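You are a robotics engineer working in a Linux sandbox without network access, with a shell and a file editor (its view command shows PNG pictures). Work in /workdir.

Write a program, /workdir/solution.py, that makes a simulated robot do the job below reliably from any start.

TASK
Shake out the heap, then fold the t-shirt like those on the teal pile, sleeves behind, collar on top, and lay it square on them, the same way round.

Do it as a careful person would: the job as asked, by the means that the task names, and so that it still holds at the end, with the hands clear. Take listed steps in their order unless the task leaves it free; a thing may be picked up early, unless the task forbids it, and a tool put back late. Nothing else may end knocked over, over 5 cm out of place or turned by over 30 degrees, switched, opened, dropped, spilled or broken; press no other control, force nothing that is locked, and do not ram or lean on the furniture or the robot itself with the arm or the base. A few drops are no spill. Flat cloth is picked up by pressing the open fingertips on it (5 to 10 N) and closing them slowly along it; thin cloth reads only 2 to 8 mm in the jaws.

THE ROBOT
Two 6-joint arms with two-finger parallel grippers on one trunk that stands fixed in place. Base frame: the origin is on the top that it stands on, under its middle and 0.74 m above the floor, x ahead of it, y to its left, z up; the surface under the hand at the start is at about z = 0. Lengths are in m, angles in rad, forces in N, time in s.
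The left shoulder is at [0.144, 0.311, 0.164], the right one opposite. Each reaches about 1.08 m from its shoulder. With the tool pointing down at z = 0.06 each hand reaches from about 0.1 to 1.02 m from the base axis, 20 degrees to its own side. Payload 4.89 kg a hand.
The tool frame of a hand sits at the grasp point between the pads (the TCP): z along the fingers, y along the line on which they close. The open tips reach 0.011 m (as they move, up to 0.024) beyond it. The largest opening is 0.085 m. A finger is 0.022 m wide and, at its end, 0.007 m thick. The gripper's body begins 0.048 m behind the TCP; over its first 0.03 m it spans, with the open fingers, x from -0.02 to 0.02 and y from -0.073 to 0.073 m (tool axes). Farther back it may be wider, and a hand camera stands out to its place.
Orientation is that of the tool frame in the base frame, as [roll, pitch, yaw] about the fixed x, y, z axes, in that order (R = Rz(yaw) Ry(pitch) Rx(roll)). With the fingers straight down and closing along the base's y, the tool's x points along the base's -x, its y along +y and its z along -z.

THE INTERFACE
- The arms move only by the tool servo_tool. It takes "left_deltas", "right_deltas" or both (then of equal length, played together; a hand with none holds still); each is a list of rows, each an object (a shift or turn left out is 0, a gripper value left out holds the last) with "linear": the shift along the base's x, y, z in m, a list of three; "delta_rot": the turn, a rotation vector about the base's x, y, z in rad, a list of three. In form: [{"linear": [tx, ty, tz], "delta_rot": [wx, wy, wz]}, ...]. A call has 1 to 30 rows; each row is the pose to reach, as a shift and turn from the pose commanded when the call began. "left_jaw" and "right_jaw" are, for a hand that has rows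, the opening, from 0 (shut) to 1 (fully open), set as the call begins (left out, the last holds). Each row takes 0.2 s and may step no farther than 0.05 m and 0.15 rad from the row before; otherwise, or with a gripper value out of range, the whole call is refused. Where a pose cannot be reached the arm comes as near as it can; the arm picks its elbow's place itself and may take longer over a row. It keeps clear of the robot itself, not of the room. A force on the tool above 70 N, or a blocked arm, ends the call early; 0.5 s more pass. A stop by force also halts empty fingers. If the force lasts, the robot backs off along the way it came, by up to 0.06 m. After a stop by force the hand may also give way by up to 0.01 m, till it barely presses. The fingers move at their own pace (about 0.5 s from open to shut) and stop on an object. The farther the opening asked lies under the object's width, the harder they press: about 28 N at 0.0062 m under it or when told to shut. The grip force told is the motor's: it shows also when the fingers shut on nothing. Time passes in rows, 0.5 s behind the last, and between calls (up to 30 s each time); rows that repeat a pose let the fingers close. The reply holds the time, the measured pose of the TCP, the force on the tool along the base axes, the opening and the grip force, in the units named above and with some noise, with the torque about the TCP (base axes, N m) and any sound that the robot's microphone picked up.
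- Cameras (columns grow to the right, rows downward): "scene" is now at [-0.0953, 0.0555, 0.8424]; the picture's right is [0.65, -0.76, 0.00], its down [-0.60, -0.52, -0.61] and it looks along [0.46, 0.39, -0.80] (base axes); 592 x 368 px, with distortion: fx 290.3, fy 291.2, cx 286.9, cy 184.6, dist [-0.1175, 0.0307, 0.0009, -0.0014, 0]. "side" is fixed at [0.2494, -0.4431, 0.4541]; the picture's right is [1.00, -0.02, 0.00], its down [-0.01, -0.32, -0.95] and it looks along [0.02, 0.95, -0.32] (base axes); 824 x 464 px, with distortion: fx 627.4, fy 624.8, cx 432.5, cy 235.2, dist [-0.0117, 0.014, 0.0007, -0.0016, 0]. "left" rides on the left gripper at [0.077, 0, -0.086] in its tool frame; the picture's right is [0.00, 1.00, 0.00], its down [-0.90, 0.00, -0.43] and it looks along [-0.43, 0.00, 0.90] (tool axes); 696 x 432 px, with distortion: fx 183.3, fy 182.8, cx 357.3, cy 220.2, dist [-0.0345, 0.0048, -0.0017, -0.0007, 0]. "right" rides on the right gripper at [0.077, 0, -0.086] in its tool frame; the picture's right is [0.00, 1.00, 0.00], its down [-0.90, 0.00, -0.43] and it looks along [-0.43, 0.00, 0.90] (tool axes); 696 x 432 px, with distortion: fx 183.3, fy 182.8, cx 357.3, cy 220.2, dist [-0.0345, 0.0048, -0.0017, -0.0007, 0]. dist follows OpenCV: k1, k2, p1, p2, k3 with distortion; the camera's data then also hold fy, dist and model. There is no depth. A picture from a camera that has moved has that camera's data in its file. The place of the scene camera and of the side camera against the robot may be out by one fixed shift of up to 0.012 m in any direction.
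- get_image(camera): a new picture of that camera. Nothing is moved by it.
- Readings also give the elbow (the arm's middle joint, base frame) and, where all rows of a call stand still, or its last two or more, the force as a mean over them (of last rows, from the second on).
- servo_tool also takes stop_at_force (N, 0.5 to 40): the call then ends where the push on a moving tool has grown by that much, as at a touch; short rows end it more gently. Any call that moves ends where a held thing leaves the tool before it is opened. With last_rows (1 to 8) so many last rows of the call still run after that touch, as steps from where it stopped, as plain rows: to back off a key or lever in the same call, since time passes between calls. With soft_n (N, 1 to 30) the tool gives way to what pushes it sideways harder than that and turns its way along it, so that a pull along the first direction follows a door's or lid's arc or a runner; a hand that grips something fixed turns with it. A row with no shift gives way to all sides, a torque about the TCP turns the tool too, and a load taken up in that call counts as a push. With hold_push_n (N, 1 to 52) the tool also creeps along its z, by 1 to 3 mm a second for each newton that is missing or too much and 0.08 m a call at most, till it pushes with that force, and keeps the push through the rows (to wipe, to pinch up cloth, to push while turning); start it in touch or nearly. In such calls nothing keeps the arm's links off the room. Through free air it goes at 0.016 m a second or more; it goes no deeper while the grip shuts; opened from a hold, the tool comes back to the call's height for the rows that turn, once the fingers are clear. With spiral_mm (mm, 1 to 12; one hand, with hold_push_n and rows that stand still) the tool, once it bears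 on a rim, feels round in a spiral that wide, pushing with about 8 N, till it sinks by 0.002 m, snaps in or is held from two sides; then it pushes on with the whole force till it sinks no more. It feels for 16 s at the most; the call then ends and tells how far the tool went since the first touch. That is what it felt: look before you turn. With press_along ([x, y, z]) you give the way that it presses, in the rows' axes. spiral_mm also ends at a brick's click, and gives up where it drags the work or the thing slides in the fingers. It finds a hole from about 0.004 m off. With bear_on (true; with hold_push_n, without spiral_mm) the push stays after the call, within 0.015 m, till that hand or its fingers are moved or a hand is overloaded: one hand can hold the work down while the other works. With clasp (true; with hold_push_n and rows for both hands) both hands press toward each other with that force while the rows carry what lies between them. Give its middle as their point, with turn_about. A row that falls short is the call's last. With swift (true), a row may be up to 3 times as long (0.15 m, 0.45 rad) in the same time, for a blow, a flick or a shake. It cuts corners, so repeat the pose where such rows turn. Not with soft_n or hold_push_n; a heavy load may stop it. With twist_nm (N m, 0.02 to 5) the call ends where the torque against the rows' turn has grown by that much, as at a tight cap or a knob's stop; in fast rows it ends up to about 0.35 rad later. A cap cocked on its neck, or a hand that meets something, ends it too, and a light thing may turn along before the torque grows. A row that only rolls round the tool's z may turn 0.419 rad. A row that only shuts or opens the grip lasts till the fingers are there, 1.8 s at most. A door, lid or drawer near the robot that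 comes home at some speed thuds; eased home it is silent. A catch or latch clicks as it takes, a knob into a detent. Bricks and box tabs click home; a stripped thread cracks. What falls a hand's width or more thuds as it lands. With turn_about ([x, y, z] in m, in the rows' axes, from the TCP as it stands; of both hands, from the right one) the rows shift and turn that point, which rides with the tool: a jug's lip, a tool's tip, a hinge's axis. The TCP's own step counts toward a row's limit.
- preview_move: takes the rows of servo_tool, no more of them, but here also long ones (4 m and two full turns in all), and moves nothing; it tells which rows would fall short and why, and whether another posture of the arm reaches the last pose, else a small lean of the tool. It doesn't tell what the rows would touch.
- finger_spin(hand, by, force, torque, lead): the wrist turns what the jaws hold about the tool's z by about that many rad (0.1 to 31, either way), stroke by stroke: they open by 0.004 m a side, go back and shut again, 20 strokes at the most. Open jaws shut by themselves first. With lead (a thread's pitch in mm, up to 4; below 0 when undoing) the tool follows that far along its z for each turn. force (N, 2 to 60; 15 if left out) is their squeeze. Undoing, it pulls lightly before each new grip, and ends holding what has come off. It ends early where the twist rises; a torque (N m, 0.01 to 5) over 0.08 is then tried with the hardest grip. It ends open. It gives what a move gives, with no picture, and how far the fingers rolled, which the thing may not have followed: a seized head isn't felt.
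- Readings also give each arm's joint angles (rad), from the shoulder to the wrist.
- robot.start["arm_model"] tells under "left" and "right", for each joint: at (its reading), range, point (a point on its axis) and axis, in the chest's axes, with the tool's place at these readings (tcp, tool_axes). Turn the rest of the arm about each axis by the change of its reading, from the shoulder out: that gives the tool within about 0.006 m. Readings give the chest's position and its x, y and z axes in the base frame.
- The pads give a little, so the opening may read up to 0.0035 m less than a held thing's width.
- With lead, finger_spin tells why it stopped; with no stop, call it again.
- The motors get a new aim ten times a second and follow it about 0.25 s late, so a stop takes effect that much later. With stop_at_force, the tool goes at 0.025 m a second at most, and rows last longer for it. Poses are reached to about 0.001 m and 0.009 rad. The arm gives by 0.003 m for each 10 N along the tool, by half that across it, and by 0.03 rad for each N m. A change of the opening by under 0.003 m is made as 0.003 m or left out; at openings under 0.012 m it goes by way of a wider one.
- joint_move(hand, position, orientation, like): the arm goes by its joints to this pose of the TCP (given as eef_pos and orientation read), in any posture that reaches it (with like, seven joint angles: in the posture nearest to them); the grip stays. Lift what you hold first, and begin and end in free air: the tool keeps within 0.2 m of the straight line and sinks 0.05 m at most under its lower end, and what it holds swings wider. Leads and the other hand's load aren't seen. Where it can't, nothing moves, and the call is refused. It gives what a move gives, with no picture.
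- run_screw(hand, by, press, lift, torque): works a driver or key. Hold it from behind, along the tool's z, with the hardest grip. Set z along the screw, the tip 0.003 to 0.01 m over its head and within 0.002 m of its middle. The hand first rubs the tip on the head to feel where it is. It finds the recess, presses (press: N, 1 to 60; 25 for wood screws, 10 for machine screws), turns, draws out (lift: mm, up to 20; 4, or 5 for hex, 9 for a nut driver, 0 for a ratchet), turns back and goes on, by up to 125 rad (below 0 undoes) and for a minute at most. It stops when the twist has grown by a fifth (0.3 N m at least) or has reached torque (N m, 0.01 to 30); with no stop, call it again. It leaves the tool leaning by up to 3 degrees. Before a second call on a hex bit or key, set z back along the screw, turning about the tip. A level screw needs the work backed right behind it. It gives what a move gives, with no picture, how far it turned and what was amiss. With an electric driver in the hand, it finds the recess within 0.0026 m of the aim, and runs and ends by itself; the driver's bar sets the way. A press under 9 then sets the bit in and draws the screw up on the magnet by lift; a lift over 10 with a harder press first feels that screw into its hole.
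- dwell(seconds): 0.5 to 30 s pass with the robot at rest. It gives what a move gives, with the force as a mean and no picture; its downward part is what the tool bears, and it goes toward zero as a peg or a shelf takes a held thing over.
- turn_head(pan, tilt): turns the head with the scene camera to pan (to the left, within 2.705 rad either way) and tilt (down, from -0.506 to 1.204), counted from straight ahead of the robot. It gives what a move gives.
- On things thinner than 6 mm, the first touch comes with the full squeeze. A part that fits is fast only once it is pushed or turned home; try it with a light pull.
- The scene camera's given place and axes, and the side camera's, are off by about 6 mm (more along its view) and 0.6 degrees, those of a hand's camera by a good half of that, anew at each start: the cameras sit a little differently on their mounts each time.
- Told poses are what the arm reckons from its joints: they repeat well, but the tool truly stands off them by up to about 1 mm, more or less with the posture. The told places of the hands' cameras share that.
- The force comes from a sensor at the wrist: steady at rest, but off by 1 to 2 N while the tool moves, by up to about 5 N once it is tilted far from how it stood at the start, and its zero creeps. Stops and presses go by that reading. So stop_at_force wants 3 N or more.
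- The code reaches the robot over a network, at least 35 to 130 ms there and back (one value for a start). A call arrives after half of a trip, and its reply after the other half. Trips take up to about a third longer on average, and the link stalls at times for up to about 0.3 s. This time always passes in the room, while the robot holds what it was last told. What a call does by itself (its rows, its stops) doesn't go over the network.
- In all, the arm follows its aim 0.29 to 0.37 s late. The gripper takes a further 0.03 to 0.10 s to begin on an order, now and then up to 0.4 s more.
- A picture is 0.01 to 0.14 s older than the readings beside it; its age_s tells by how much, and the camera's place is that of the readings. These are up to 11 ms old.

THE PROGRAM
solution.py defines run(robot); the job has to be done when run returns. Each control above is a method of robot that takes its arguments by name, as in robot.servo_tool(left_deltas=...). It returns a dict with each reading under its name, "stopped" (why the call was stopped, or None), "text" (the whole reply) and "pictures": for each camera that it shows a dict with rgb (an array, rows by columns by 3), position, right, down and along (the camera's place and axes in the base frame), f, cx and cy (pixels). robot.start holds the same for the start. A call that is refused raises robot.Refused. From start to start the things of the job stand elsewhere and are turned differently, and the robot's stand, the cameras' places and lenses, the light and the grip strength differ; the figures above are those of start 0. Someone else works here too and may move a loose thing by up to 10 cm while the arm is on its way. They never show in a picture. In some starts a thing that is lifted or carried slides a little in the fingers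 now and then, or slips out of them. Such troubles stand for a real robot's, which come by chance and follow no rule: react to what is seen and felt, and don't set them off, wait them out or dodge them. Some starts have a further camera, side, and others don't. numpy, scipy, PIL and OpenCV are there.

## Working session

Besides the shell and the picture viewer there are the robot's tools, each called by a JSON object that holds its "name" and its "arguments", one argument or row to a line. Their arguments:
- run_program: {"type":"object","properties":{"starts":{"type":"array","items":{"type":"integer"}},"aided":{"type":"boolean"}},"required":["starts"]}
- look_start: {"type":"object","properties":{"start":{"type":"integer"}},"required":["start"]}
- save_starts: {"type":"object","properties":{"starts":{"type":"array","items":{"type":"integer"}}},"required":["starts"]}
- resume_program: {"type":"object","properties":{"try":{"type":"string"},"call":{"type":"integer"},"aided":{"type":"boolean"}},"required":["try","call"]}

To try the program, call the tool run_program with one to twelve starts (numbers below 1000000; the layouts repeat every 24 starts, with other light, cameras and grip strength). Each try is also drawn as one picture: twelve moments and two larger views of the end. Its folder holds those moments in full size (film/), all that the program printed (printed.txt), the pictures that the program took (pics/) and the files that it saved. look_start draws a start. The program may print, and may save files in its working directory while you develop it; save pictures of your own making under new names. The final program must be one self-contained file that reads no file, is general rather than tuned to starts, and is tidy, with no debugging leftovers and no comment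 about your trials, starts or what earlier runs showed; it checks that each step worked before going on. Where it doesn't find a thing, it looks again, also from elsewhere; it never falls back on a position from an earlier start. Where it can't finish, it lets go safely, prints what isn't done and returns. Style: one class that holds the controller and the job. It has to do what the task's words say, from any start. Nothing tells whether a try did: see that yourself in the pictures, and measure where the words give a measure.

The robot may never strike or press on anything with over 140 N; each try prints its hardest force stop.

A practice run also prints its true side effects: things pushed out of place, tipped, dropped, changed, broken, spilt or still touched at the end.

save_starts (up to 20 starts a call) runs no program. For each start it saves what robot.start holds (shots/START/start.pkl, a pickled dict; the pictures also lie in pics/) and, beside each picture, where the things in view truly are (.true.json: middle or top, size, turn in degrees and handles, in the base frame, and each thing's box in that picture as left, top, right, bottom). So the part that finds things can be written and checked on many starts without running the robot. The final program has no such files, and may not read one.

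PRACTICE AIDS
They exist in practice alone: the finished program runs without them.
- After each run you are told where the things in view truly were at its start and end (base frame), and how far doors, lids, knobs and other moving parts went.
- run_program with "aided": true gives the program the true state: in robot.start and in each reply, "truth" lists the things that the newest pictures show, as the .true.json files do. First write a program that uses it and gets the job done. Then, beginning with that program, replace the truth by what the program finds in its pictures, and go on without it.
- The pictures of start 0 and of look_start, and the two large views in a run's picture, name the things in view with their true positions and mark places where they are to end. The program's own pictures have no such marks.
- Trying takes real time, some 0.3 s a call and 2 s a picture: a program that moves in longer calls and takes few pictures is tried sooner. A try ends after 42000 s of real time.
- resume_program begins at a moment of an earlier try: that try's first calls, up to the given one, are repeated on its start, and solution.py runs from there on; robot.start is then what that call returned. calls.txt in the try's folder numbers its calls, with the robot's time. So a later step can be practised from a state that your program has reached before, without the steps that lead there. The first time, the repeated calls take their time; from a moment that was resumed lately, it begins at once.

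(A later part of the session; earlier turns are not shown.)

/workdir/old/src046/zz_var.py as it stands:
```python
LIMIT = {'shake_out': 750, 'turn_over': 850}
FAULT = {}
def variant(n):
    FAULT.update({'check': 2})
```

```bash
cd /workdir && wc -l src/*.py && cat src/a_model.py && cat src/zz_var.py
```

```text
  209 src/a_model.py
  380 src/b_see.py
  229 src/c_move.py
  270 src/d_plan.py
  273 src/e_job.py
  111 src/z_dev.py
    5 src/zz_var.py
 1477 total
"""Shakes out a t-shirt, folds it like those on the pile and lays it square on them."""
from contextlib import suppress
from functools import partial
from itertools import cycle

import cv2
import numpy as np
from scipy import ndimage, optimize, stats
from scipy.spatial.distance import cdist
from scipy.spatial.transform import Rotation

HANDS = ("left", "right")
OTHER = {"left": "right", "right": "left"}
SIDE = {"left": 1.0, "right": -1.0}
PAIR = np.array([[1, 1], [1, -1]])          # times a point: it and its mirror image
SHOULDER = np.array([0.06, 0.42, 0.164])    # where the left arm's first two axes meet
HOME = {hand: np.array([0.42, 0.45 * SIDE[hand], 0.4, 0, 0, 0]) for hand in HANDS}
TIP = 0.024                                 # from the TCP to the shut fingertips
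HOVER = np.array([0, 0, 0.085, 0, 0, 0])    # from a pinch to the pose that it is approached from
CELL = 0.002                                # grid of the plan views
WIDTH = 0.315                               # the shirt's body lying flat
SLEEVE = np.pi / 2 + 0.25                   # from the heading of its hem to that of a cuff's outer corner
PRINTED = 0.0007                            # area of print that tells the shirt's front from its back
PATIENCE = 1500                             # time after which the shirt is not spread out anew
PACKET = 0.03                               # thickness of the folded shirt
INSET = 0.019                               # from an edge of the cloth to its pinch
TOUCH = -0.002                              # height of the tips' pose where open fingers bear on cloth
FOOTINGS = (((0.06, 0.42), 0.075), ((0.06, -0.42), 0.075), ((0.0, 0.0), 0.06))  # the robot on the table
ON_TABLE = np.array([(0.06, 0.45), (0.06, -0.45), (-0.052, 0), (0.3, 0)])  # points that lie within its edges
BEND = np.array([0.012, 0.005])             # cloth that a side fold takes up at the sleeve and at the hem
NARROWER = np.array([0.003, 0.027])         # than the pile there: folds spring open, and the hem must lie hidden
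OFF_CENTRE = 0.002                          # both side folds lie toward the first, as the second opens more
DRAG = 0.017                                # about how far shutting fingers draw the shirt toward them
SLEW = 0.022                                # and how far they turn it, as the hem follows more than the sleeve
SKEW = 0.012                                # turn of a laid packet toward the side that was folded first
SWERVE = 0.08                               # turn of a held packet for each rad that one hand leans ahead of the other

# Ways to look round, as (share of the distance between the hands' home poses, pans of the head).
LOOKOUTS = ((1.0, (0.9, 0, -0.9)), (0.45, (1.3, 0.45, -0.45, -1.3)))

# Half of the flat shirt's outline, as (distance from the collar, distance from the centre line).
PATTERN = np.array([(0.008, 0), (0, 0.047), (0.115, 0.255), (0.185, 0.205), (0.175, 0.157), (0.44, 0.157), (0.44, 0)])

# How the shirt hangs from two hands, as (distance between them when it is taut, length that hangs down).
BY_CUFFS, BY_HEM, BY_SHOULDERS = (0.39, 0.34), (0.27, 0.44), (0.11, 0.44)

# Ways up and down for hanging cloth, as (distance along the way, height).
LIFT_BY_HEM = ((0, TOUCH), (0.05, 0.16), (0.11, 0.33), (0.15, 0.49))
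LIFT_BY_FOLD = ((0, TOUCH), (0.035, 0.08), (0.1, 0.16), (0.17, 0.245), (0.18, 0.32))
LAY_BY_HEM = ((-0.47, 0.49), (-0.47, 0.43), (-0.33, 0.27), (-0.235, 0.185), (-0.14, 0.10), (-0.04, 0.03), (0, 0.012))
LAY_BY_FOLD = ((-0.223, 0.28), (-0.218, 0.215), (-0.166, 0.158), (-0.1, 0.099), (-0.042, 0.061), (0, 0.04))

# How far a laid shirt may lie off its place, as (toward its hem, to the left, turned).
SCATTER = ((-0.012, 0.004, -0.02), (0.026, -0.012, 0.07))

# Spots of the print on a folded shirt, from its middle toward the collar and to the left.
PRINT_SPOTS = np.array([(-0.03, 0), (-0.075, 0.045), (-0.075, -0.045), (-0.01, 0.045), (-0.01, -0.045)])


class ShirtFolder:
    """A hand's pose is [x, y, z, yaw, lean_x, lean_y]: the place of its fingertips, its turn
    about the vertical, and the direction and angle in which the wrist leans over."""

    def __init__(self, robot):
        self.robot = robot
        self.state = robot.start
        self.table = None
        self.pile = None
        self.mounts = {}
        self.lookouts = cycle(LOOKOUTS)
        self.place = None       # where the shirt is folded, as (middle, heading of its hem)
        self.shirt = None       # where it should lie now, in the same form
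        self.paths = None       # of the hands, while they hold cloth
        self.held = []          # where they last let go of it
        self.missed = {hand: [] for hand in HANDS}  # poses that a hand fell short of

    # ---------------------------------------------------------------- geometry

    @staticmethod
    def unit(angle):
        return np.stack([np.cos(angle), np.sin(angle)], -1)

    @staticmethod
    def angle(vector):
        return np.arctan2(vector[..., 1], vector[..., 0])

    @staticmethod
    def wrap(angle):
        return (angle + np.pi) % (2 * np.pi) - np.pi

    def axes(self, heading):
        """Rows: the direction of a heading and the direction to its left."""
        return np.stack([self.unit(heading), self.unit(heading + np.pi / 2)], -2)

    @staticmethod
    def to_segment(points, a, b):
        a, d = np.asarray(a, float), np.subtract(b, a)
        t = np.clip(((points - a) * d).sum(-1) / (d * d).sum(-1), 0, 1)
        return np.linalg.norm(points - a - t[..., None] * d, axis=-1)

    def to_box(self, points, box):
        """Distance in plan from a box (centre, heading, size); negative inside."""
        d = np.abs((points[..., :2] - box["centre"]) @ self.axes(box["heading"]).T) - box["size"] / 2
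        return np.linalg.norm(np.maximum(d, 0), axis=-1) + np.minimum(d.max(-1), 0)

    # ---------------------------------------------------------------- model of the robot

    @staticmethod
    def frame(poses):
        """TCP and tool axes (as columns) of poses."""
        flat = poses.reshape(-1, 6)
        c, s, o = np.cos(flat[:, 3]), np.sin(flat[:, 3]), np.zeros(len(flat))
        upright = np.stack([-c, -s, o, -s, c, o, o, o, o - 1], -1).reshape(-1, 3, 3)
        lean = Rotation.from_rotvec(np.stack([-flat[:, 5], flat[:, 4], o], -1)).as_matrix()
        rot = (lean @ upright).reshape(poses.shape[:-1] + (3, 3))
        return poses[..., :3] - TIP * rot[..., 2], rot

    def pose(self, hand):
        rot = Rotation.from_euler("xyz", self.state[hand + "_orientation"]).as_matrix()
        up = -rot[:, 2]
        lean = up[:2] / np.sinc(np.arccos(min(up[2], 1.0)) / np.pi)
        upright = Rotation.from_rotvec([lean[1], -lean[0], 0]).as_matrix() @ rot
        joints = self.state[hand + "_joint angles"]
        near = SIDE[hand] * (joints[-1] - joints[0])
        yaw = near + self.wrap(self.angle(-upright[:2, 0]) - near)
        return np.r_[self.state[hand + "_eef_pos"] + TIP * rot[:, 2], yaw, lean]

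    RADII = np.array([0.062] * 2 + [0.05] * 4 + [0.062] * 3 + [0.042] * 4 + [0.045] * 8
                     + [0.032, 0.032, 0.028, 0.028, 0.025, 0.02, 0.02], "f4")

    def arm(self, hand, poses):
        """Joint angles, the wrist's distance from the base axis, and spheres that fill the arm:
        0-1 shoulder, 2-5 upper arm, 6-8 elbow, 9-12 forearm, 13-16 wrist, 17-27 hand."""
        mirror = np.array([1, SIDE[hand], 1])
        tcp, rot = self.frame(poses)
        tcp, x, y, z = tcp * mirror, rot[..., 0] * mirror, rot[..., 1] * mirror * SIDE[hand], rot[..., 2] * mirror
        wrist = tcp - 0.242 * z
        radius = np.linalg.norm((wrist - SHOULDER)[..., :2], axis=-1)
        azimuth = self.angle(wrist - SHOULDER) + np.arcsin(np.minimum(0.134 / radius, 1))
        u = np.stack([np.cos(azimuth), np.sin(azimuth), 0 * azimuth], -1)
        v = np.stack([-u[..., 1], u[..., 0], u[..., 2]], -1)
        a = np.cross(z, v)
        a /= np.maximum(np.linalg.norm(a, axis=-1, keepdims=True), 1e-6)
        joint = wrist - 0.1 * a
        out, rise = ((joint - SHOULDER) * u).sum(-1), joint[..., 2] - SHOULDER[2]
        stretch = np.hypot(out, rise)
        q3 = np.arccos(np.clip((stretch ** 2 - 0.425 ** 2 - 0.392 ** 2) / (2 * 0.425 * 0.392), -1, 1))
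        q2 = np.arctan2(out, rise) - np.arctan2(0.392 * np.sin(q3), 0.425 + 0.392 * np.cos(q3))
        q5 = np.arccos(np.clip((z * v).sum(-1), -1, 1))
        near = SIDE[hand] * poses[..., 3] - azimuth
        q6 = near + self.wrap(np.arctan2(-(a * y).sum(-1), -(a * x).sum(-1)) - near)
        upper = 0.425 * (np.sin(q2)[..., None] * u + np.cos(q2)[..., None] * [0, 0, 1])
        elbow, knuckle = SHOULDER + upper, joint + 0.134 * v
        spheres = [SHOULDER - k * v for k in (0.08, 0.145)]
        spheres += [SHOULDER + k * upper - 0.138 * v for k in (0.2, 0.4, 0.6, 0.8)]
        spheres += [elbow - k * v for k in (0.145, 0.08, 0.02)]
        spheres += [elbow + k * (knuckle - elbow) - 0.007 * v for k in (0.2, 0.4, 0.6, 0.8)]
        spheres += [knuckle - k * v for k in (-0.01, 0.06)] + [joint + k * a for k in (-0.015, 0.045)]
        spheres += [tcp - k * z for k in (0.255, 0.2, 0.15, 0.105)]
        spheres += [tcp - 0.07 * z + k * y for k in (-0.035, 0.035)]
        spheres += [tcp - 0.097 * z + 0.078 * x + k * y for k in (-0.012, 0.012)] + [tcp - 0.1 * z - 0.05 * x]
        spheres += [tcp - 0.025 * z + k * y for k in (-0.04, 0.04)]
        joints = {"q1": -azimuth, "q2": q2, "q3": q3, "q5": q5, "q6": q6, "radius": radius, "stretch": stretch}
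        return joints, np.stack(spheres, -2) * mirror

    def gap(self, first, a, second, b):
        """Least gap between the spheres a of one set and the spheres b of another."""
        p, q = first[..., a, :], second[..., b, :]
        square = (p * p).sum(-1)[..., :, None] + (q * q).sum(-1)[..., None, :] - 2 * p @ np.swapaxes(q, -1, -2)
        return (np.sqrt(np.maximum(square, 0)) - self.RADII[a, None] - self.RADII[b]).min((-1, -2))

    def slack(self, hand, poses):
        """How far poses keep from the arm's limits, the robot's body, the room and poses that were missed; and the spheres."""
        q, s = self.arm(hand, poses)
        r, part = self.RADII, np.s_
        limits = [0.2 * (2.9 - abs(q["q1"])), 0.2 * (q["q2"] + 1.55), 0.2 * (2.76 - q["q3"]),
                  0.1 * (1.3 - abs(q["q5"] - np.pi / 2)), 0.2 * (3.0 - abs(q["q6"])),
                  q["radius"] - 0.16, 0.812 - q["stretch"],
                  *((self.to_segment(s[..., 13:, :], [0.06, y, 0], [0.06, y, 0.17]) - r[13:]).min(-1) - 0.105 for y in (0.42, -0.42)),
                  self.gap(s, part[17:], s, part[:2]) - 0.025, self.gap(s, part[17:], s, part[2:6]) - 0.07,
                  self.gap(s, part[13:17], s, part[:6]) - 0.034,
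                  (self.to_segment(s, [0.008, 0, 0], [-0.17, 0, 0.83]) - r).min(-1) - 0.035,
                  (self.to_segment(s[..., 13:, :], [-0.03, 0, 0.06], [0.03, 0, 0.06]) - r[13:]).min(-1) - 0.045,
                  (s[..., 9:26, 2] - r[9:26]).min(-1) + 0.003]
        hanging = s[..., :9, :] - poses[..., None, :3]
        hanging[..., 2] = np.maximum(hanging[..., 2], 0)
        limits.append((np.linalg.norm(hanging, axis=-1) - r[:9]).min(-1) - 0.03)
        limits += [np.linalg.norm((poses - pose) * [0.5, 0.5, 0.5, 0.08, 0.15, 0.15], axis=-1) - 0.02 for pose in self.missed[hand]]
        if self.table:
            for normal, offset, wall in self.table:
                beyond = s[..., :2] @ normal + r - offset
                room = -2 * (0.028 + beyond) if wall else np.maximum(0.18 - beyond, s[..., 2] - r - 0.33)
                limits.append(room[..., 6:].min(-1))
        if self.pile:
            over = s[..., 13:26, 2] - self.pile["top"]
            beside = np.maximum(self.to_box(s[..., 13:26, :], self.pile), 0)
            limits.append((np.hypot(beside, np.maximum(over, 0)) - r[13:26]).min(-1) - 0.005)
            limits.append(np.maximum(self.to_box(poses, self.pile) - 0.04, 5 * (poses[..., 2] - self.pile["top"]) + 0.04))
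        return np.min(limits, 0), s

    def apart(self, first, second):
        """The same for the two arms against each other."""
        return np.min([self.gap(first, np.s_[:21], second, np.s_[:]) - 0.034, self.gap(first, np.s_[21:], second, np.s_[:21]) - 0.034,
                       2 * self.gap(first, np.s_[21:], second, np.s_[21:]) - 0.016], 0)

    @staticmethod
    def strain(slack):
        """Cost of a slack: small in the last 2.5 cm, steep beyond the limit."""
        return 0.5 * np.clip(1 - slack / 0.025, 0, 1) ** 2 + np.where(slack < 0, 3 - 400 * slack, 0)
LIMIT = {'shake_out': 800, 'turn_over': 900}
FAULT = {}
def variant(n):
    if n > 100: FAULT.update({'check': 2})
    if n % 2: FAULT.update({'cuffs': 1})
```

```bash
cd /workdir && cat src/c_move.py
```

```text
    # ---------------------------------------------------------------- moving

    def call(self, name, **arguments):
        reply = getattr(self.robot, name)(**arguments)
        if "left_eef_pos" in reply:
            self.state = reply
        return reply

    def fill(self, paths, step, turn):
        """Rows from where the hands are through their waypoints, in step with each other."""
        paths = {hand: np.vstack([self.pose(hand), path]) for hand, path in paths.items()}
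        moves = np.diff(list(paths.values()), axis=1)
        counts = np.maximum(np.linalg.norm(moves[..., :3], axis=-1) / step, np.linalg.norm(moves[..., 3:], axis=-1) / turn)
        counts = np.maximum(np.ceil(counts.max(0)), 1).astype(int)
        return {hand: np.vstack([np.linspace(a, b, n + 1)[1:] for a, b, n in zip(path, path[1:], counts)])
                for hand, path in paths.items()}

    def play(self, paths, jaws=None, step=0.046, turn=0.14, **options):
        """Moves the hands through their waypoints together and checks that they arrived."""
        rows = self.fill(paths, step, turn)
        count = max(map(len, rows.values()))
        for part in np.array_split(np.arange(count), -(-count // 30)):
            arguments = {hand + "_jaw": jaw for hand, jaw in (jaws or {}).items()}
            for hand in rows:
                (tcp, rot), (tcps, rots) = self.frame(self.pose(hand)), self.frame(rows[hand][part])
                turns = Rotation.from_matrix(rots @ rot.T).as_rotvec()
                arguments[hand + "_deltas"] = [{"linear": shift.tolist(), "delta_rot": w.tolist()}
                                               for shift, w in zip(tcps - tcp, turns)]
            stopped = self.call("servo_tool", **arguments, **options)["stopped"]
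            if stopped:
                if "outside" in stopped and self.table:
                    self.table = [(normal, offset - 0.01 * wall, wall) for normal, offset, wall in self.table]
                raise RuntimeError("a move was stopped: " + stopped)
            for hand in rows:
                error = self.pose(hand) - rows[hand][part[-1]]
                if np.linalg.norm(error[:3]) > 0.02 or np.linalg.norm(error[3:]) > 0.1:
                    self.missed[hand].append(rows[hand][part[-1]])
                    raise RuntimeError(f"the {hand} hand fell short of its goal")

    @staticmethod
    def duration(a, b):
        return np.maximum(np.linalg.norm((b - a)[..., :3], axis=-1) / 0.45, np.linalg.norm((b - a)[..., 3:], axis=-1) / 1.5)

    def way_round(self, goals, seed):
        """Waypoints that take both hands to their goals, bettered in turn at random, and the room that they lack."""
        random = np.random.default_rng(seed)
        share = np.arange(31) / 30
        spare = np.minimum(0.15 * np.minimum(share, 1 - share) - 0.008, 0.012)

        def rate(hand, vias):
            way = np.concatenate([vias[:, :1]] + [np.linspace(vias[:, k], vias[:, k + 1], 11, axis=1)[:, 1:] for k in range(3)], 1)
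            slack, spheres = self.slack(hand, way)
            return slack + 0.003 - min(0, *slack[0, [0, -1]]), spheres

        def lack():
            room = self.apart(rated["left"][1], rated["right"][1]) - spare
            return -min(room.min() - min(0, *room[[0, -1]]), rated["left"][0].min(), rated["right"][0].min())

        best = {hand: np.linspace(self.pose(hand), goals[hand], 4) for hand in HANDS}
        rated = {hand: [x[0] for x in rate(hand, best[hand][None])] for hand in HANDS}
        for attempt, hand in enumerate(HANDS * 12):
            if lack() <= 0:
                break
            vias = best[hand] + np.zeros((120, 1, 1))
            vias[1::3, 1:3] = best[hand][np.sort(random.integers(0, 4, (40, 2)))]
            vias[2::6, 1:3, 0] = HOME[hand][0] - 0.1
            spread = np.linspace(0, 1.4 - 0.04 * attempt, 120)[:, None, None] * [0.1, 0.15, 0.1, 0.2, 0.25, 0.25]
            vias[:, 1:3] += spread * (0.7 * random.normal(size=(120, 1, 6)) + 0.6 * random.normal(size=(120, 2, 6)))
            vias[1:, 1:3, 2] = np.maximum(vias[1:, 1:3, 2], 0.135)
            slack, spheres = rate(hand, vias)
            cost = (self.strain(slack) + self.strain(self.apart(spheres, rated[OTHER[hand]][1]) - spare)).sum(1)
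            k = (cost + 3 * self.duration(vias[:, :-1], vias[:, 1:]).sum(1)).argmin()
            best[hand], rated[hand] = vias[k], (slack[k], spheres[k])
        return {hand: via[1:] for hand, via in best.items()}, lack()

    def travel(self, goals, jaws=None):
        """Takes the empty hands to their goals; if no way is clear or they are held up, by way of their home poses."""
        for attempt, aim in enumerate((goals, goals, HOME, goals, HOME, goals)):
            way, lack = self.way_round(aim, attempt)
            if lack < 0.012 + 0.002 * attempt:
                with suppress(RuntimeError):
                    self.play(way, jaws, step=0.09, turn=0.28, swift=True)
                    if aim is goals:
                        return
        raise RuntimeError("the hands found no way to their goals")

    def tool_at(self, hand, joints):
        """The TCP's position and orientation at joint angles."""
        model = self.robot.start["arm_model"][hand]
        tcp, rot = np.array(model["tcp"]), Rotation.from_matrix(np.transpose(model["tool_axes"]))
        for k in reversed(range(len(joints))):
            turn = Rotation.from_rotvec((joints[k] - model["at"][k]) * np.array(model["axis"][k]))
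            tcp, rot = model["point"][k] + turn.apply(tcp - model["point"][k]), turn * rot
        return {"position": (tcp + self.state["chest position"]).tolist(), "orientation": rot.as_euler("xyz").tolist()}

    def face_forward(self, hand):
        """Turns an arm round, standing upright, if it reaches backward over its shoulder."""
        now = self.state[hand + "_joint angles"][0]
        if abs(self.wrap(now - self.arm(hand, self.pose(hand))[0]["q1"])) > 0.5:
            for base, shoulder, elbow in [(share * now, -0.2, 0.45) for share in (1, 0.5, 0)] + [(0, -0.3, 1.5)]:
                joints = [base, shoulder, 0.0, elbow, shoulder + elbow, np.pi / 2, 0.0]
                if self.call("joint_move", hand=hand, like=joints, **self.tool_at(hand, joints))["stopped"]:
                    raise RuntimeError(f"the {hand} arm could not be turned round")

    def ring(self, radii, count):
        """The origin and points on circles round it."""
        return np.vstack([[0, 0]] + [r * self.unit(np.arange(count) * 2 * np.pi / count) for r in radii])

    def lens(self, hand):
        """A hand's camera in the axes of its tool."""
        picture, start = self.robot.start["pictures"][hand], self.robot.start
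        rot = Rotation.from_euler("xyz", start[hand + "_orientation"]).as_matrix()
        axes = {key: np.asarray(picture[key]) @ rot for key in ("right", "down", "along")}
        return dict(picture, position=(np.asarray(picture["position"]) - start[hand + "_eef_pos"]) @ rot, **axes)

    def look(self, centre, points, height, central=0.3, hands=HANDS, shun=()):
        """A hand camera's picture from over a place, with the points in plain sight and its yaw far from those to shun."""
        points = np.c_[points, np.zeros(len(points))]
        best = (np.inf, None, None)
        for hand in hands:
            lens, other = self.lens(hand), OTHER[hand]
            views = np.array([[*(centre + shift), z, yaw, *lean] for shift in self.ring((0.06, 0.13), 6)
                              for z in (height, height + 0.08) for yaw in np.arange(-4, 4.1, 0.5)
                              for lean in self.ring((0.35,), 6)])
            eyes = views[:, :3].copy()
            rots = self.frame(views)[1]
            views[:, :3] += rots @ ([0, 0, TIP] - lens["position"])
            slack, spheres = self.slack(hand, views)
            inside = self.project(lens, (points - self.frame(views)[0][:, None]) @ rots)[2]
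            cost = (self.strain(slack) + 30 * (~inside).mean(1) + 0.25 * self.duration(self.pose(hand), views)
                    + central * (((eyes[:, :2] - centre) / 0.06) ** 2).sum(1) + 3 * (eyes[:, 2] - height)
                    + sum(1.5 * np.cos(views[:, 3] - yaw) for yaw in shun))
            keep = np.argsort(cost)[:700]
            cost[keep] += 30 * self.hidden(eyes[keep], points, *self.screens(hand, views[keep], True)).mean(1)
            keep = keep[np.argsort(cost[keep])[:15]]
            now = self.pose(other)
            rests = np.array([now] + [[x, SIDE[other] * y, z, yaw, 0, 0] for x in (0.2, 0.35, 0.5)
                                      for y in (0.0, 0.2, 0.35, 0.5, 0.65, 0.8) for z in (0.17, 0.4)
                                      for yaw in (now[3], np.clip(now[3], -1.5, 1.5))])
            rest_slack, rest_spheres = self.slack(other, rests)
            screens, radii = self.screens(other, rests, False)
            total = (cost[keep, None] + self.strain(rest_slack) + 0.25 * self.duration(now, rests)
                     + self.strain(self.apart(spheres[keep, None], rest_spheres[None]) - 0.02)
                     + 30 * self.hidden(eyes[keep, None], points, screens[None], radii).mean(-1))
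            i, j = np.unravel_index(total.argmin(), total.shape)
            if total[i, j] < best[0]:
                best = (total[i, j], hand, {hand: views[keep[i]], other: rests[j]})
        self.travel(best[2], {best[1]: 1.0})
        return self.picture(best[1])

    def holding(self, hand):
        return 0.001 < self.state[hand + "_grip_width"] < 0.025

    def pinch(self, poses, inward):
        """Presses the open fingertips on the cloth and shuts them by steps; a miss is tried farther in."""
        for _ in range(3):
            down = {hand: [pose + [0, 0, 0.02, 0, 0, 0], pose] for hand, pose in poses.items()}
            self.play(self.ease(down) if len(down) == 2 else down)
            for jaw in (0.5, 0.33, 0.17):
                self.call("servo_tool", hold_push_n=7.0, press_along=[0, 0, -1],
                          **{hand + "_deltas": [{}] for hand in poses}, **{hand + "_jaw": jaw for hand in poses})
            self.call("servo_tool", **{hand + "_deltas": [{}] for hand in poses}, **{hand + "_jaw": 0.0 for hand in poses})
            poses = {hand: pose + np.r_[0.006 * inward[hand], 0, 0, 0, 0]
                     for hand, pose in poses.items() if not self.holding(hand)}
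            if not poses:
                return
            self.play({hand: [pose + [0, 0, 0.04, 0, 0, 0]] * 3 for hand, pose in poses.items()}, dict.fromkeys(poses, 0.7))
        raise RuntimeError("the fingers did not catch the cloth")

    def carry(self, first, last):
        """Plays a stretch of the planned paths with cloth in the hands."""
        self.play(self.ease({hand: path[first:last] for hand, path in self.paths.items()}))
        if not all(map(self.holding, HANDS)):
            raise RuntimeError("the cloth slipped out of the fingers")

    def draw_taut(self, slack):
        """Moves the hands apart by steps, from that waypoint toward the next, until the cloth pulls."""
        left, right = self.paths["left"], self.paths["right"]
        line, span = self.unit(self.angle(left[slack] - right[slack])), np.linalg.norm((left - right)[slack:slack + 2, :2], axis=1)

        def tension():
            return np.subtract(self.state["right_ft_force"], self.state["left_ft_force"])[:2] @ line / 2
        zero = tension()
        for share in np.arange(0.02, span[1] + 0.045 - span[0], 0.02) / (span[1] - span[0]):
            shares = np.r_[share, share, [min(share, 1)] * 4]
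            poses = {hand: path[slack] + shares * (path[slack + 1] - path[slack]) for hand, path in self.paths.items()}
            self.play({hand: [pose] for hand, pose in poses.items()})
            if tension() - zero > 1.5:
                break
        for hand, path in self.paths.items():
            path[slack + 1:, :2] += poses[hand][:2] - path[slack + 1, :2]

    def release(self, jaw=0.3):
        """Opens the fingers and leaves by the last two waypoints."""
        paths, self.paths, self.held = self.paths, None, [self.pose(hand)[:2] for hand in HANDS]
        rest = {hand: paths[hand][[-3, -3, -2, -1]] + self.pose(hand) - paths[hand][-3] for hand in HANDS}
        self.play(self.ease(rest), dict.fromkeys(HANDS, jaw))

    def brush(self, spot, shift):
        """Rests open fingertips lightly on a spot of the pile, if a hand reaches it, and draws them along; in the pile's axes."""
        axes = self.axes(self.pile["heading"])
        poses = np.array([[*(self.pile["centre"] + spot @ axes), self.pile["top"] + 0.02, yaw, *(pitch * axes[0])]
                          for yaw in self.pile["heading"] + np.pi * np.arange(-2, 3) for pitch in np.linspace(-0.45, 0.45, 7)])
        shift, options = np.r_[shift @ axes, 0, 0, 0, 0], []
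        for hand in HANDS:
            slack, spheres = self.slack(hand, np.linspace(poses + 1.5 * HOVER, poses + shift - HOVER / 4, 4))
            slack = np.minimum(slack, self.apart(spheres, self.arm(OTHER[hand], HOME[OTHER[hand]])[1])).min(0)
            cost = 2 * self.strain(slack - 0.005) + np.linalg.norm(poses[:, 4:], axis=1) + 0.1 * self.duration(self.pose(hand), poses)
            options.append((cost.min(), hand, cost.argmin()))
        cost, hand, k = min(options)
        if cost < 3:
            self.travel({hand: poses[k] + 1.5 * HOVER, OTHER[hand]: HOME[OTHER[hand]]}, {hand: 1.0})
            with suppress(RuntimeError):
                self.play({hand: [poses[k]]})
                self.call("servo_tool", stop_at_force=3.0, **{hand + "_deltas": [{"linear": [0, 0, -0.004 * n]} for n in range(1, 8)]})
                self.play({hand: self.pose(hand) + [0, 0, 0.002, 0, 0, 0] + np.outer((0, 0.5, 1), shift)})
            self.play({hand: [self.pose(hand) + HOVER, poses[k] + 1.5 * HOVER]})

    def let_go(self):
        """Takes what the hands still hold to the nearer end of their paths, opens them and lifts them."""
        paths, self.paths = self.paths, None
        with suppress(RuntimeError, self.robot.Refused):
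            if paths and any(self.holding(hand) for hand in HANDS):
                here = sum(np.linalg.norm((path - self.pose(hand))[1:-2, :3], axis=1) for hand, path in paths.items()).argmin() + 1
                rest = np.s_[here:0:-1] if 2 * here < len(paths["left"]) - 1 else np.s_[here:-2]
                self.play(self.ease({hand: path[rest] + [0, 0, 0.015, 0, 0, 0] for hand, path in paths.items()}))
        with suppress(RuntimeError, self.robot.Refused):
            self.play({hand: [self.pose(hand)] * 3 + [self.pose(hand) + HOVER] for hand in HANDS}, dict.fromkeys(HANDS, 0.5))
```

```bash
cd /workdir && cat src/d_plan.py
```

```text
    # ---------------------------------------------------------------- planning two-handed strokes

    def stroke(self, hand, tips, grips, turn=0.0, toward=0.0, tilt=0.0, roll=0.06, slide=None):
        """The ways in which a hand can pinch at the first of the tips and let go at the last.

        A grip is (heading from the pinch to the cloth's edge, cost): the fingers close along it, the
        outer one lower by roll. On the way the hand turns by turn, and should lean by tilt toward
        a heading that turns with it. A way begins above the pinch and ends drawn back, or slid
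        along, and lifted."""
        turn, tilt = (np.broadcast_to(x, len(tips)) for x in (turn, tilt))
        azimuth = self.angle(tips[0, :2] - SHOULDER[:2] * [1, SIDE[hand]]) + 0.3 * SIDE[hand]
        ways, costs, axes = [], [], []
        for outward, cost in grips:
            for yaw in outward + np.pi * np.arange(-4.5, 5):
                if abs(yaw + turn[[0, -1]] - azimuth).max() < 3.5:
                    lean = tilt[:, None] * self.unit(toward + turn) + roll * self.unit(outward + turn)
                    ways.append(np.c_[tips, yaw + turn, lean])
                    costs.append(cost + 0.03 * abs(yaw - azimuth))
                    axes.append(self.axes(outward))
        ways, axes = np.array(ways), np.array(axes)
        leans = self.ring((0.2, 0.42, 0.68, 0.95), 8)
        poses = np.repeat(ways[:, :, None], len(leans), 2)
        poses[..., 4:] += leans
        at_pinch = np.array([(roll + more, pitch) for pitch in np.linspace(-0.625, 0.625, 11) for more in (-0.08, 0, 0.1)])
        poses[:, 0, :, 4:] = at_pinch @ axes
        poses[:, 0, :, 2] += 0.011 * abs(at_pinch[:, 1]) + 0.03 * np.maximum(abs(at_pinch[:, 0]) - 0.06, 0)
        offsets = poses[..., 4:] - ways[:, :, None, 4:]
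        cost = np.r_[2.0, [0.3] * (len(tips) - 2), 2.5][:, None] * (offsets ** 2).sum(-1)
        cost[:, 0] += np.array(costs)[:, None] + 40 * (at_pinch[:, 0] - roll) ** 2
        back = poses[:, -1:].copy()
        fingers = self.frame(back)[1][..., 2]
        back[..., :3] += -0.04 * fingers if slide is None else slide + np.arccos(-fingers[..., 2:].clip(-1)) * [0, 0, 0.016]
        ends = [0, *range(len(tips)), -1, -1]
        return self.choices(hand, np.concatenate([poses[:, :1] + 1.5 * HOVER, poses, back, back + HOVER], 1), offsets[:, ends],
                            np.pad(cost, ((0, 0), (1, 2), (0, 0))), np.r_[20, [1.5] * (len(tips) - 1), 40, 3])

    def choices(self, hand, poses, offsets, cost, stiffness):
        """Poses by way, waypoint and lean, with what each costs and what each change of lean costs."""
        slack, spheres = self.slack(hand, poses)
        square = ((offsets[:, 1:, :, None] - offsets[:, :-1, None]) ** 2).sum(-1)
        change = square * np.reshape(stiffness, (-1, 1, 1)) + 30 * np.maximum(square - 0.3, 0)
        return {"poses": poses, "spheres": spheres.astype("f4"), "cost": cost + self.strain(slack), "change": change}

    def ease(self, paths):
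        """Fills paths in by short steps, leaning the hands a little more where that keeps them clear."""
        strokes = {}
        for hand, rows in self.fill(paths, 0.045, 0.1).items():
            leans = self.ring((0.05, 0.11, 0.19, 0.3), 8)
            offsets = np.zeros((1, len(rows), 1, 1)) + leans
            cost = np.r_[100, [2] * (len(rows) - 2), 100][:, None] * (offsets ** 2).sum(-1)
            strokes[hand] = self.choices(hand, rows[:, None] + np.pad(offsets, [(0, 0)] * 3 + [(4, 0)]), offsets, cost, 60)
        return self.solve(strokes)[1]

    @staticmethod
    def cheapest(stroke):
        """What each way of a stroke costs at least, leaving the other arm out of account."""
        total = stroke["cost"][:, 0]
        for k in range(1, stroke["cost"].shape[1]):
            total = (total[:, None] + stroke["change"][:, k - 1]).min(-1) + stroke["cost"][:, k]
        return total.min(-1)

    def solve(self, strokes):
        """The best pair of paths for the strokes of both hands, and its cost."""
        left, right = strokes["left"], strokes["right"]
        bounds, best = self.cheapest(left)[:, None] + self.cheapest(right), (np.inf, None)
        for i, j in zip(*np.unravel_index(np.argsort(bounds, None)[:5], bounds.shape)):
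            if bounds[i, j] > best[0] - 0.2 or (best[1] and bounds[i, j] > 40):
                break
            cost = (left["cost"][i, :, :, None] + right["cost"][j, :, None]
                    + self.strain(self.apart(left["spheres"][i, :, :, None], right["spheres"][j, :, None])))
            for k in range(1, len(cost)):
                moved = (cost[k - 1] + left["change"][i, k - 1, :, :, None]).min(1)
                cost[k] += (moved[:, None] + right["change"][j, k - 1]).min(2)
            if cost[-1].min() < best[0]:
                run = [np.unravel_index(cost[-1].argmin(), cost[-1].shape)]
                for k in range(len(cost) - 2, -1, -1):
                    total = cost[k] + left["change"][i, k, run[0][0], :, None] + right["change"][j, k, run[0][1]]
                    run.insert(0, np.unravel_index(total.argmin(), total.shape))
                points, run = np.arange(len(cost)), np.array(run)
                best = (cost[-1].min(), {"left": left["poses"][i, points, run[:, 0]], "right": right["poses"][j, points, run[:, 1]]})
        return best

    def either_way(self, points, plan):
        """The better plan of the two ways in which the hands can share two points."""
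        line = (points[0] - points[1]) / np.linalg.norm(points[0] - points[1])
        shares = [share for share, sign in (((0, 1), 1), ((1, 0), -1)) if sign * line[1] > -0.82]
        return min((plan(dict(zip(HANDS, share))) for share in shares), key=lambda found: found[0])

    def route(self, points, body, lift, end, heading, half, lay):
        """Lifts two points toward the body of the cloth, carries them and lays them at an end.

        Gives for each point its tips and its side of the heading, and the turn, and the cost
        of the hanging cloth coming near the robot."""
        line = points[0] - points[1]
        side = np.sign(line @ self.unit(heading[0] + np.pi / 2))
        turn = self.wrap(heading[1] - self.angle(side * line) + np.pi / 2)
        up = np.array([[*(points.mean(0) + s * body), z, 0, np.linalg.norm(line) / 2] for s, z in lift])
        down = np.array([[*(end + s * self.unit(heading[1])), z, turn, 0] for s, z in lay])
        down[:, 4] = half
        count = int(np.ceil(np.linalg.norm((down[0] - up[-1]) / [0.14, 0.14, 0.14, 0.5, 0.1])))
        way = np.vstack([up, np.linspace(up[-1], down[0], max(count, 2) + 1)[1:-1], down])
        across = way[:, 4:] * self.unit(self.angle(line) + way[:, 3])
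        tips = [np.c_[way[:, :2] + sign * across, way[:, 2]] for sign in (1, -1)]
        curtain = way[None, :, :2] + np.linspace(-1.2, 1.2, 7)[:, None, None] * across
        near = np.min([np.linalg.norm(curtain - at, axis=-1) - r for at, r in FOOTINGS], (0, 1))
        return tips, way[:, 3], 20 * np.maximum(0.03 - near, 0).sum()

    def plan_shake(self, corners, level, hang, place):
        """Takes two corners, spreads them and lays the shirt at a place (middle, heading of its free end).

        The first corner comes to lie on the right of that heading."""
        points, (span, drop), heading = np.array([point for point, _ in corners]), hang, place[1] + np.pi
        spans = np.repeat([min(np.linalg.norm(points[0] - points[1]), span - 0.01, 0.31), span], (1, 5))
        lift = np.c_[[0, 0, 0], level + np.array([0.002, 0.15, drop - 0.04])]
        lay = [(-drop, drop + 0.06)] * 2 + [(-drop, drop - 0.05), (-0.22, 0.17), (-0.11, 0.105), (0, 0.04)]
        tips, turn, cost = self.route(points, np.zeros(2), lift, place[0] + 0.44 * drop * self.unit(heading),
                                      (self.angle(points[0] - points[1]) - np.pi / 2, heading), spans / 2, lay)
        total, paths = self.either_way(points, lambda share: self.solve({
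            hand: self.stroke(hand, tips[k], [(corners[k][1] + a, 0.15 * abs(a)) for a in (-0.8, 0, 0.8, 1.57)], turn)
            for hand, k in share.items()}))
        return total + cost + 0.5 * turn[-1] ** 2, paths

    def plan_hem(self, points, outward, place):
        """Takes the hem's corners and lays the shirt on its other face at a place (middle, heading of its hem)."""
        centre, heading = place
        tips, turn, cost = self.route(points, -self.unit(outward), LIFT_BY_HEM, centre + 0.16 * self.unit(heading),
                                      (outward + np.pi, heading), np.linalg.norm(points[0] - points[1]) / 2 + 0.002, LAY_BY_HEM)
        grips, slide = [(outward + a, 6 * abs(a)) for a in (-0.7, 0, 0.7)], np.r_[0.07 * self.unit(heading), -0.008]
        total, paths = self.either_way(points, lambda share: self.solve({
            hand: self.stroke(hand, tips[k], grips, turn, slide=slide) for hand, k in share.items()}))
        return total + cost + 0.5 * turn[-1] ** 2, paths

    def plan_side(self, points, middle, heading, sign, line):
        """Folds a side over the back by its sleeve and its hem, along a line that far from the middle at each."""
        normal = heading + sign * np.pi / 2
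        out = self.unit(normal)
        beyond = np.maximum((points - middle) @ out - line, 0.01)
        sweep = np.linspace(0, np.pi, 9)
        grips = [[(normal + a, 1.2 * abs(a)) for a in (-0.6, 0, 0.6)], [(normal, 0), (normal - sign * 0.6, 1.2), (normal + sign * 0.5, 3)]]

        def plan(share):
            strokes = {}
            for hand, k in share.items():
                inward = beyond[k] - (beyond[k] - BEND[k] * sweep / np.pi) * np.cos(sweep)
                tips = np.c_[points[k] - inward[:, None] * out, 0.003 + 0.75 * beyond[k] * np.sin(sweep) + 0.012 * sweep / np.pi]
                tips[0, 2] = TOUCH
                strokes[hand] = self.stroke(hand, tips, grips[k], 0.0, normal, -0.6 * sweep / np.pi)
            return self.solve(strokes)
        return self.either_way(points, plan)

    def plan_halve(self, points, heading, travel):
        """Takes the strip by its hem and turns that over, toward a heading, onto the shoulders."""
        sweep = np.linspace(0, np.pi, 9)
        way = np.c_[travel / 2 * (1 - np.cos(sweep))[:, None] * self.unit(heading),
                    TOUCH + 0.38 * travel * np.sin(sweep) + 0.032 * sweep / np.pi]
        grips = [(heading + np.pi + a, 6 * abs(a)) for a in (-0.5, 0, 0.5)]
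        return self.either_way(points, lambda share: self.solve({
            hand: self.stroke(hand, np.r_[points[k], 0] + way, grips, 0.0, heading, 0.5 * sweep / np.pi) for hand, k in share.items()}))

    def plan_stack(self, points, heading, swerves=(0,)):
        """Takes the packet at two points of its fold and lays it on the pile the other way up, its collar landing first.

        The packet swerves toward the hand that leans more toward the collar; the lay is turned against that."""
        pile = self.pile
        ahead, left = self.axes(pile["heading"])
        end = pile["centre"] - (pile["size"][0] / 2 - 0.049) * ahead

        def plan(swerve, share):
            tips, turn, cost = self.route(points, self.unit(heading), LIFT_BY_FOLD, end, (heading, pile["heading"] + np.pi - swerve),
                                          np.linalg.norm(points[0] - points[1]) / 2, np.add(LAY_BY_FOLD, [0, pile["top"]]))
            total, paths = self.solve({hand: self.stroke(hand, tips[k], [(heading + np.pi, 0)], turn, roll=0.15)
                                       for hand, k in share.items()})
            across = paths["left"][-3] - paths["right"][-3]
            remaining = SWERVE * np.sign(across[:2] @ left) * across[4:] @ ahead + SKEW - swerve
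            return total + cost + 0.1 * turn[-1] ** 2 + 3000 * remaining ** 2 * (len(swerves) > 1), paths
        return min((self.either_way(points, partial(plan, swerve)) for swerve in swerves), key=lambda found: found[0])

    # ---------------------------------------------------------------- choosing places on the table

    @staticmethod
    def rim(corners):
        """Points along a line through corners and along its mirror image."""
        half = np.linspace(corners[:-1], corners[1:], 3, endpoint=False).reshape(-1, 2)
        return np.vstack([half, corners[-1:], half * [1, -1], np.multiply(corners[-1:], [1, -1])])

    def crowding(self, points, margin):
        """How far points (..., n, 2) are from having a free margin of table round them."""
        free = np.min([np.linalg.norm(points - at, axis=-1) - r for at, r in FOOTINGS]
                      + [self.to_box(points, self.pile), self.on_table(points)], 0)
        return np.maximum(margin - free, 0)

    def awkward(self, pairs):
        """A rough cost for the two hands to be at pairs of points (..., n, 2, 2)."""
        reach = np.linalg.norm(pairs[..., None, :] - SHOULDER[:2] * PAIR, axis=-1)
        cost = (np.maximum(0.33 - reach, 0) / 0.1) ** 2 + (np.maximum(reach - 0.8, 0) / 0.12) ** 2
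        line = pairs[..., 0, :] - pairs[..., 1, :]
        slant = line[..., 1] / np.linalg.norm(line, axis=-1)
        straight = cost[..., 0, 0] + cost[..., 1, 1] + 6 * np.maximum(-slant, 0)
        return np.minimum(straight, cost[..., 0, 1] + cost[..., 1, 0] + 6 * np.maximum(slant, 0)).sum(-1)

    def best_place(self, rough, exact, good):
        """The best of all places (x, y, heading): sifted by a rough cost, decided by the exact one.

        The search goes on while a place with a good exact cost could still win; a poor winner is nudged about."""
        places = np.stack(np.meshgrid(np.arange(0.1, 0.8, 0.02), np.arange(-0.7, 0.7, 0.02),
                                      np.arange(-np.pi, np.pi, np.pi / 24)), -1).reshape(-1, 3)
        places = places[self.crowding(places[:, :2], 0.1) == 0]
        costs = np.concatenate([rough(part[:, None, :2], part[:, 2]) for part in np.array_split(places, 20)])

        def rate(place):
            cost = exact(place[:2], place[2])
            return cost + rough(place[None, None, :2], place[2:])[0], cost, tuple(place)
        found = []
        while len(found) < 6 or (len(found) < 24 and costs.min() + good < min(found)[0]):
            place = places[costs.argmin()]
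            found.append(rate(place))
            offset = np.c_[places[:, :2] - place[:2], 0.2 * self.wrap(places[:, 2] - place[2])]
            costs[np.linalg.norm(offset, axis=1) < (0.055 if found[-1][1] < 2.5 * good else 0.08)] += 100
        for best in sorted(found)[:2]:
            for nudge in np.vstack([k * np.diag([0.02, 0.02, 0.09]) for k in (1, -1, 0.5, -0.5)]):
                while min(found)[1] > 1.5 * good and (trial := rate(best[2] + nudge)) < best:
                    found.append(best := trial)
        *centre, heading = min(found)[2]
        return np.array(centre), heading

    def folding_cost(self, centre, heading):
        """What it costs to fold and stack a shirt that lies flat at a place."""
        hems, cuffs, ends, folds = (centre + PAIR * point @ self.axes(heading)
                                    for point in ((0.2, 0.138), (-0.105, 0.245), (0.212, 0.058), (0.01, 0.06)))
        plans = [*(self.plan_side(np.array([cuffs[k], hems[k]]), centre, heading, 1 - 2 * k, 0.1) for k in (0, 1)),
                 self.plan_halve(ends, heading + np.pi, 0.34), self.plan_stack(folds, heading + np.pi)]
        return sum(cost for cost, _ in plans)

    def folding_place(self):
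        """Where to lay the shirt out so that it lies clear and every fold is within reach."""
        body = self.rim([(0.235, 0), (0.235, 0.08), (0.21, 0.16), (0.03, 0.16), (-0.16, 0.16), (-0.22, 0.05), (-0.22, 0)])
        sleeves = self.rim([(-0.04, 0.22), (-0.11, 0.26), (-0.16, 0.16)])
        hem, cuff, shoulder = (PAIR * point for point in ((0.205, 0.155), (-0.11, 0.255), (-0.185, 0.055)))
        pairs = np.array([hem, hem * [-1.4, 1], [cuff[0], hem[0]], [cuff[1], hem[1]], shoulder, shoulder * [-1.25, 1]])

        def rough(centres, headings):
            axes = self.axes(headings)
            return (200 * self.crowding(centres + body @ axes, 0.035).max(-1) + 100 * self.crowding(centres + sleeves @ axes, 0.035).max(-1)
                    + 0.5 * self.awkward(centres[:, None] + pairs @ axes[:, None]) + 0.3 * self.wrap(headings - self.pile["heading"]) ** 2)

        def exact(centre, heading):
            axes = self.axes(heading)
            return (self.plan_hem(centre + (hem - [0.33, 0]) @ axes, heading + np.pi, (centre, heading))[0]
                    + np.mean([self.folding_cost(centre + shift @ axes, heading + turn) for *shift, turn in SCATTER]))
        return self.best_place(rough, exact, 7)

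    def staging_place(self, plan, near, far, natural, then):
        """Where a plan should lay the shirt for its hem to be taken next and turned over to the heading then.

        The hem and the other end lie near and far from the middle; the natural heading needs no turn."""
        body = self.rim([(near, 0), (near, 0.16), (0, 0.16), (-0.06, 0)])
        top = self.rim([(0.08 - far, 0.2), (-far, 0.22), (-far, 0)])
        pairs = np.array([(near - 0.03, 0.14), (-far - 0.01, 0.21), (near + 0.02, 0.21)])[:, None] * PAIR

        def rough(centres, headings):
            axes = self.axes(headings)
            return (300 * self.crowding(centres + body @ axes, 0.04).max(-1) + 40 * self.crowding(centres + top @ axes, 0.02).max(-1)
                    + 200 * np.maximum(0.01 - self.on_table(centres + top @ axes), 0).max(-1)
                    + 0.5 * self.awkward(centres[:, None] + pairs @ axes[:, None]) + 8 * ((centres[:, 0] - self.place[0]) ** 2).sum(-1)
                    + 1.5 * self.wrap(headings + np.pi - then) ** 2 + 4 * np.maximum(abs(self.wrap(headings - natural)) - 1.3, 0) ** 2)

        def exact(centre, heading):
            return plan((centre, heading))[0] + self.plan_hem(centre + pairs[0] @ self.axes(heading), heading, (self.place[0], then))[0]
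        return self.best_place(rough, exact, 4)
```

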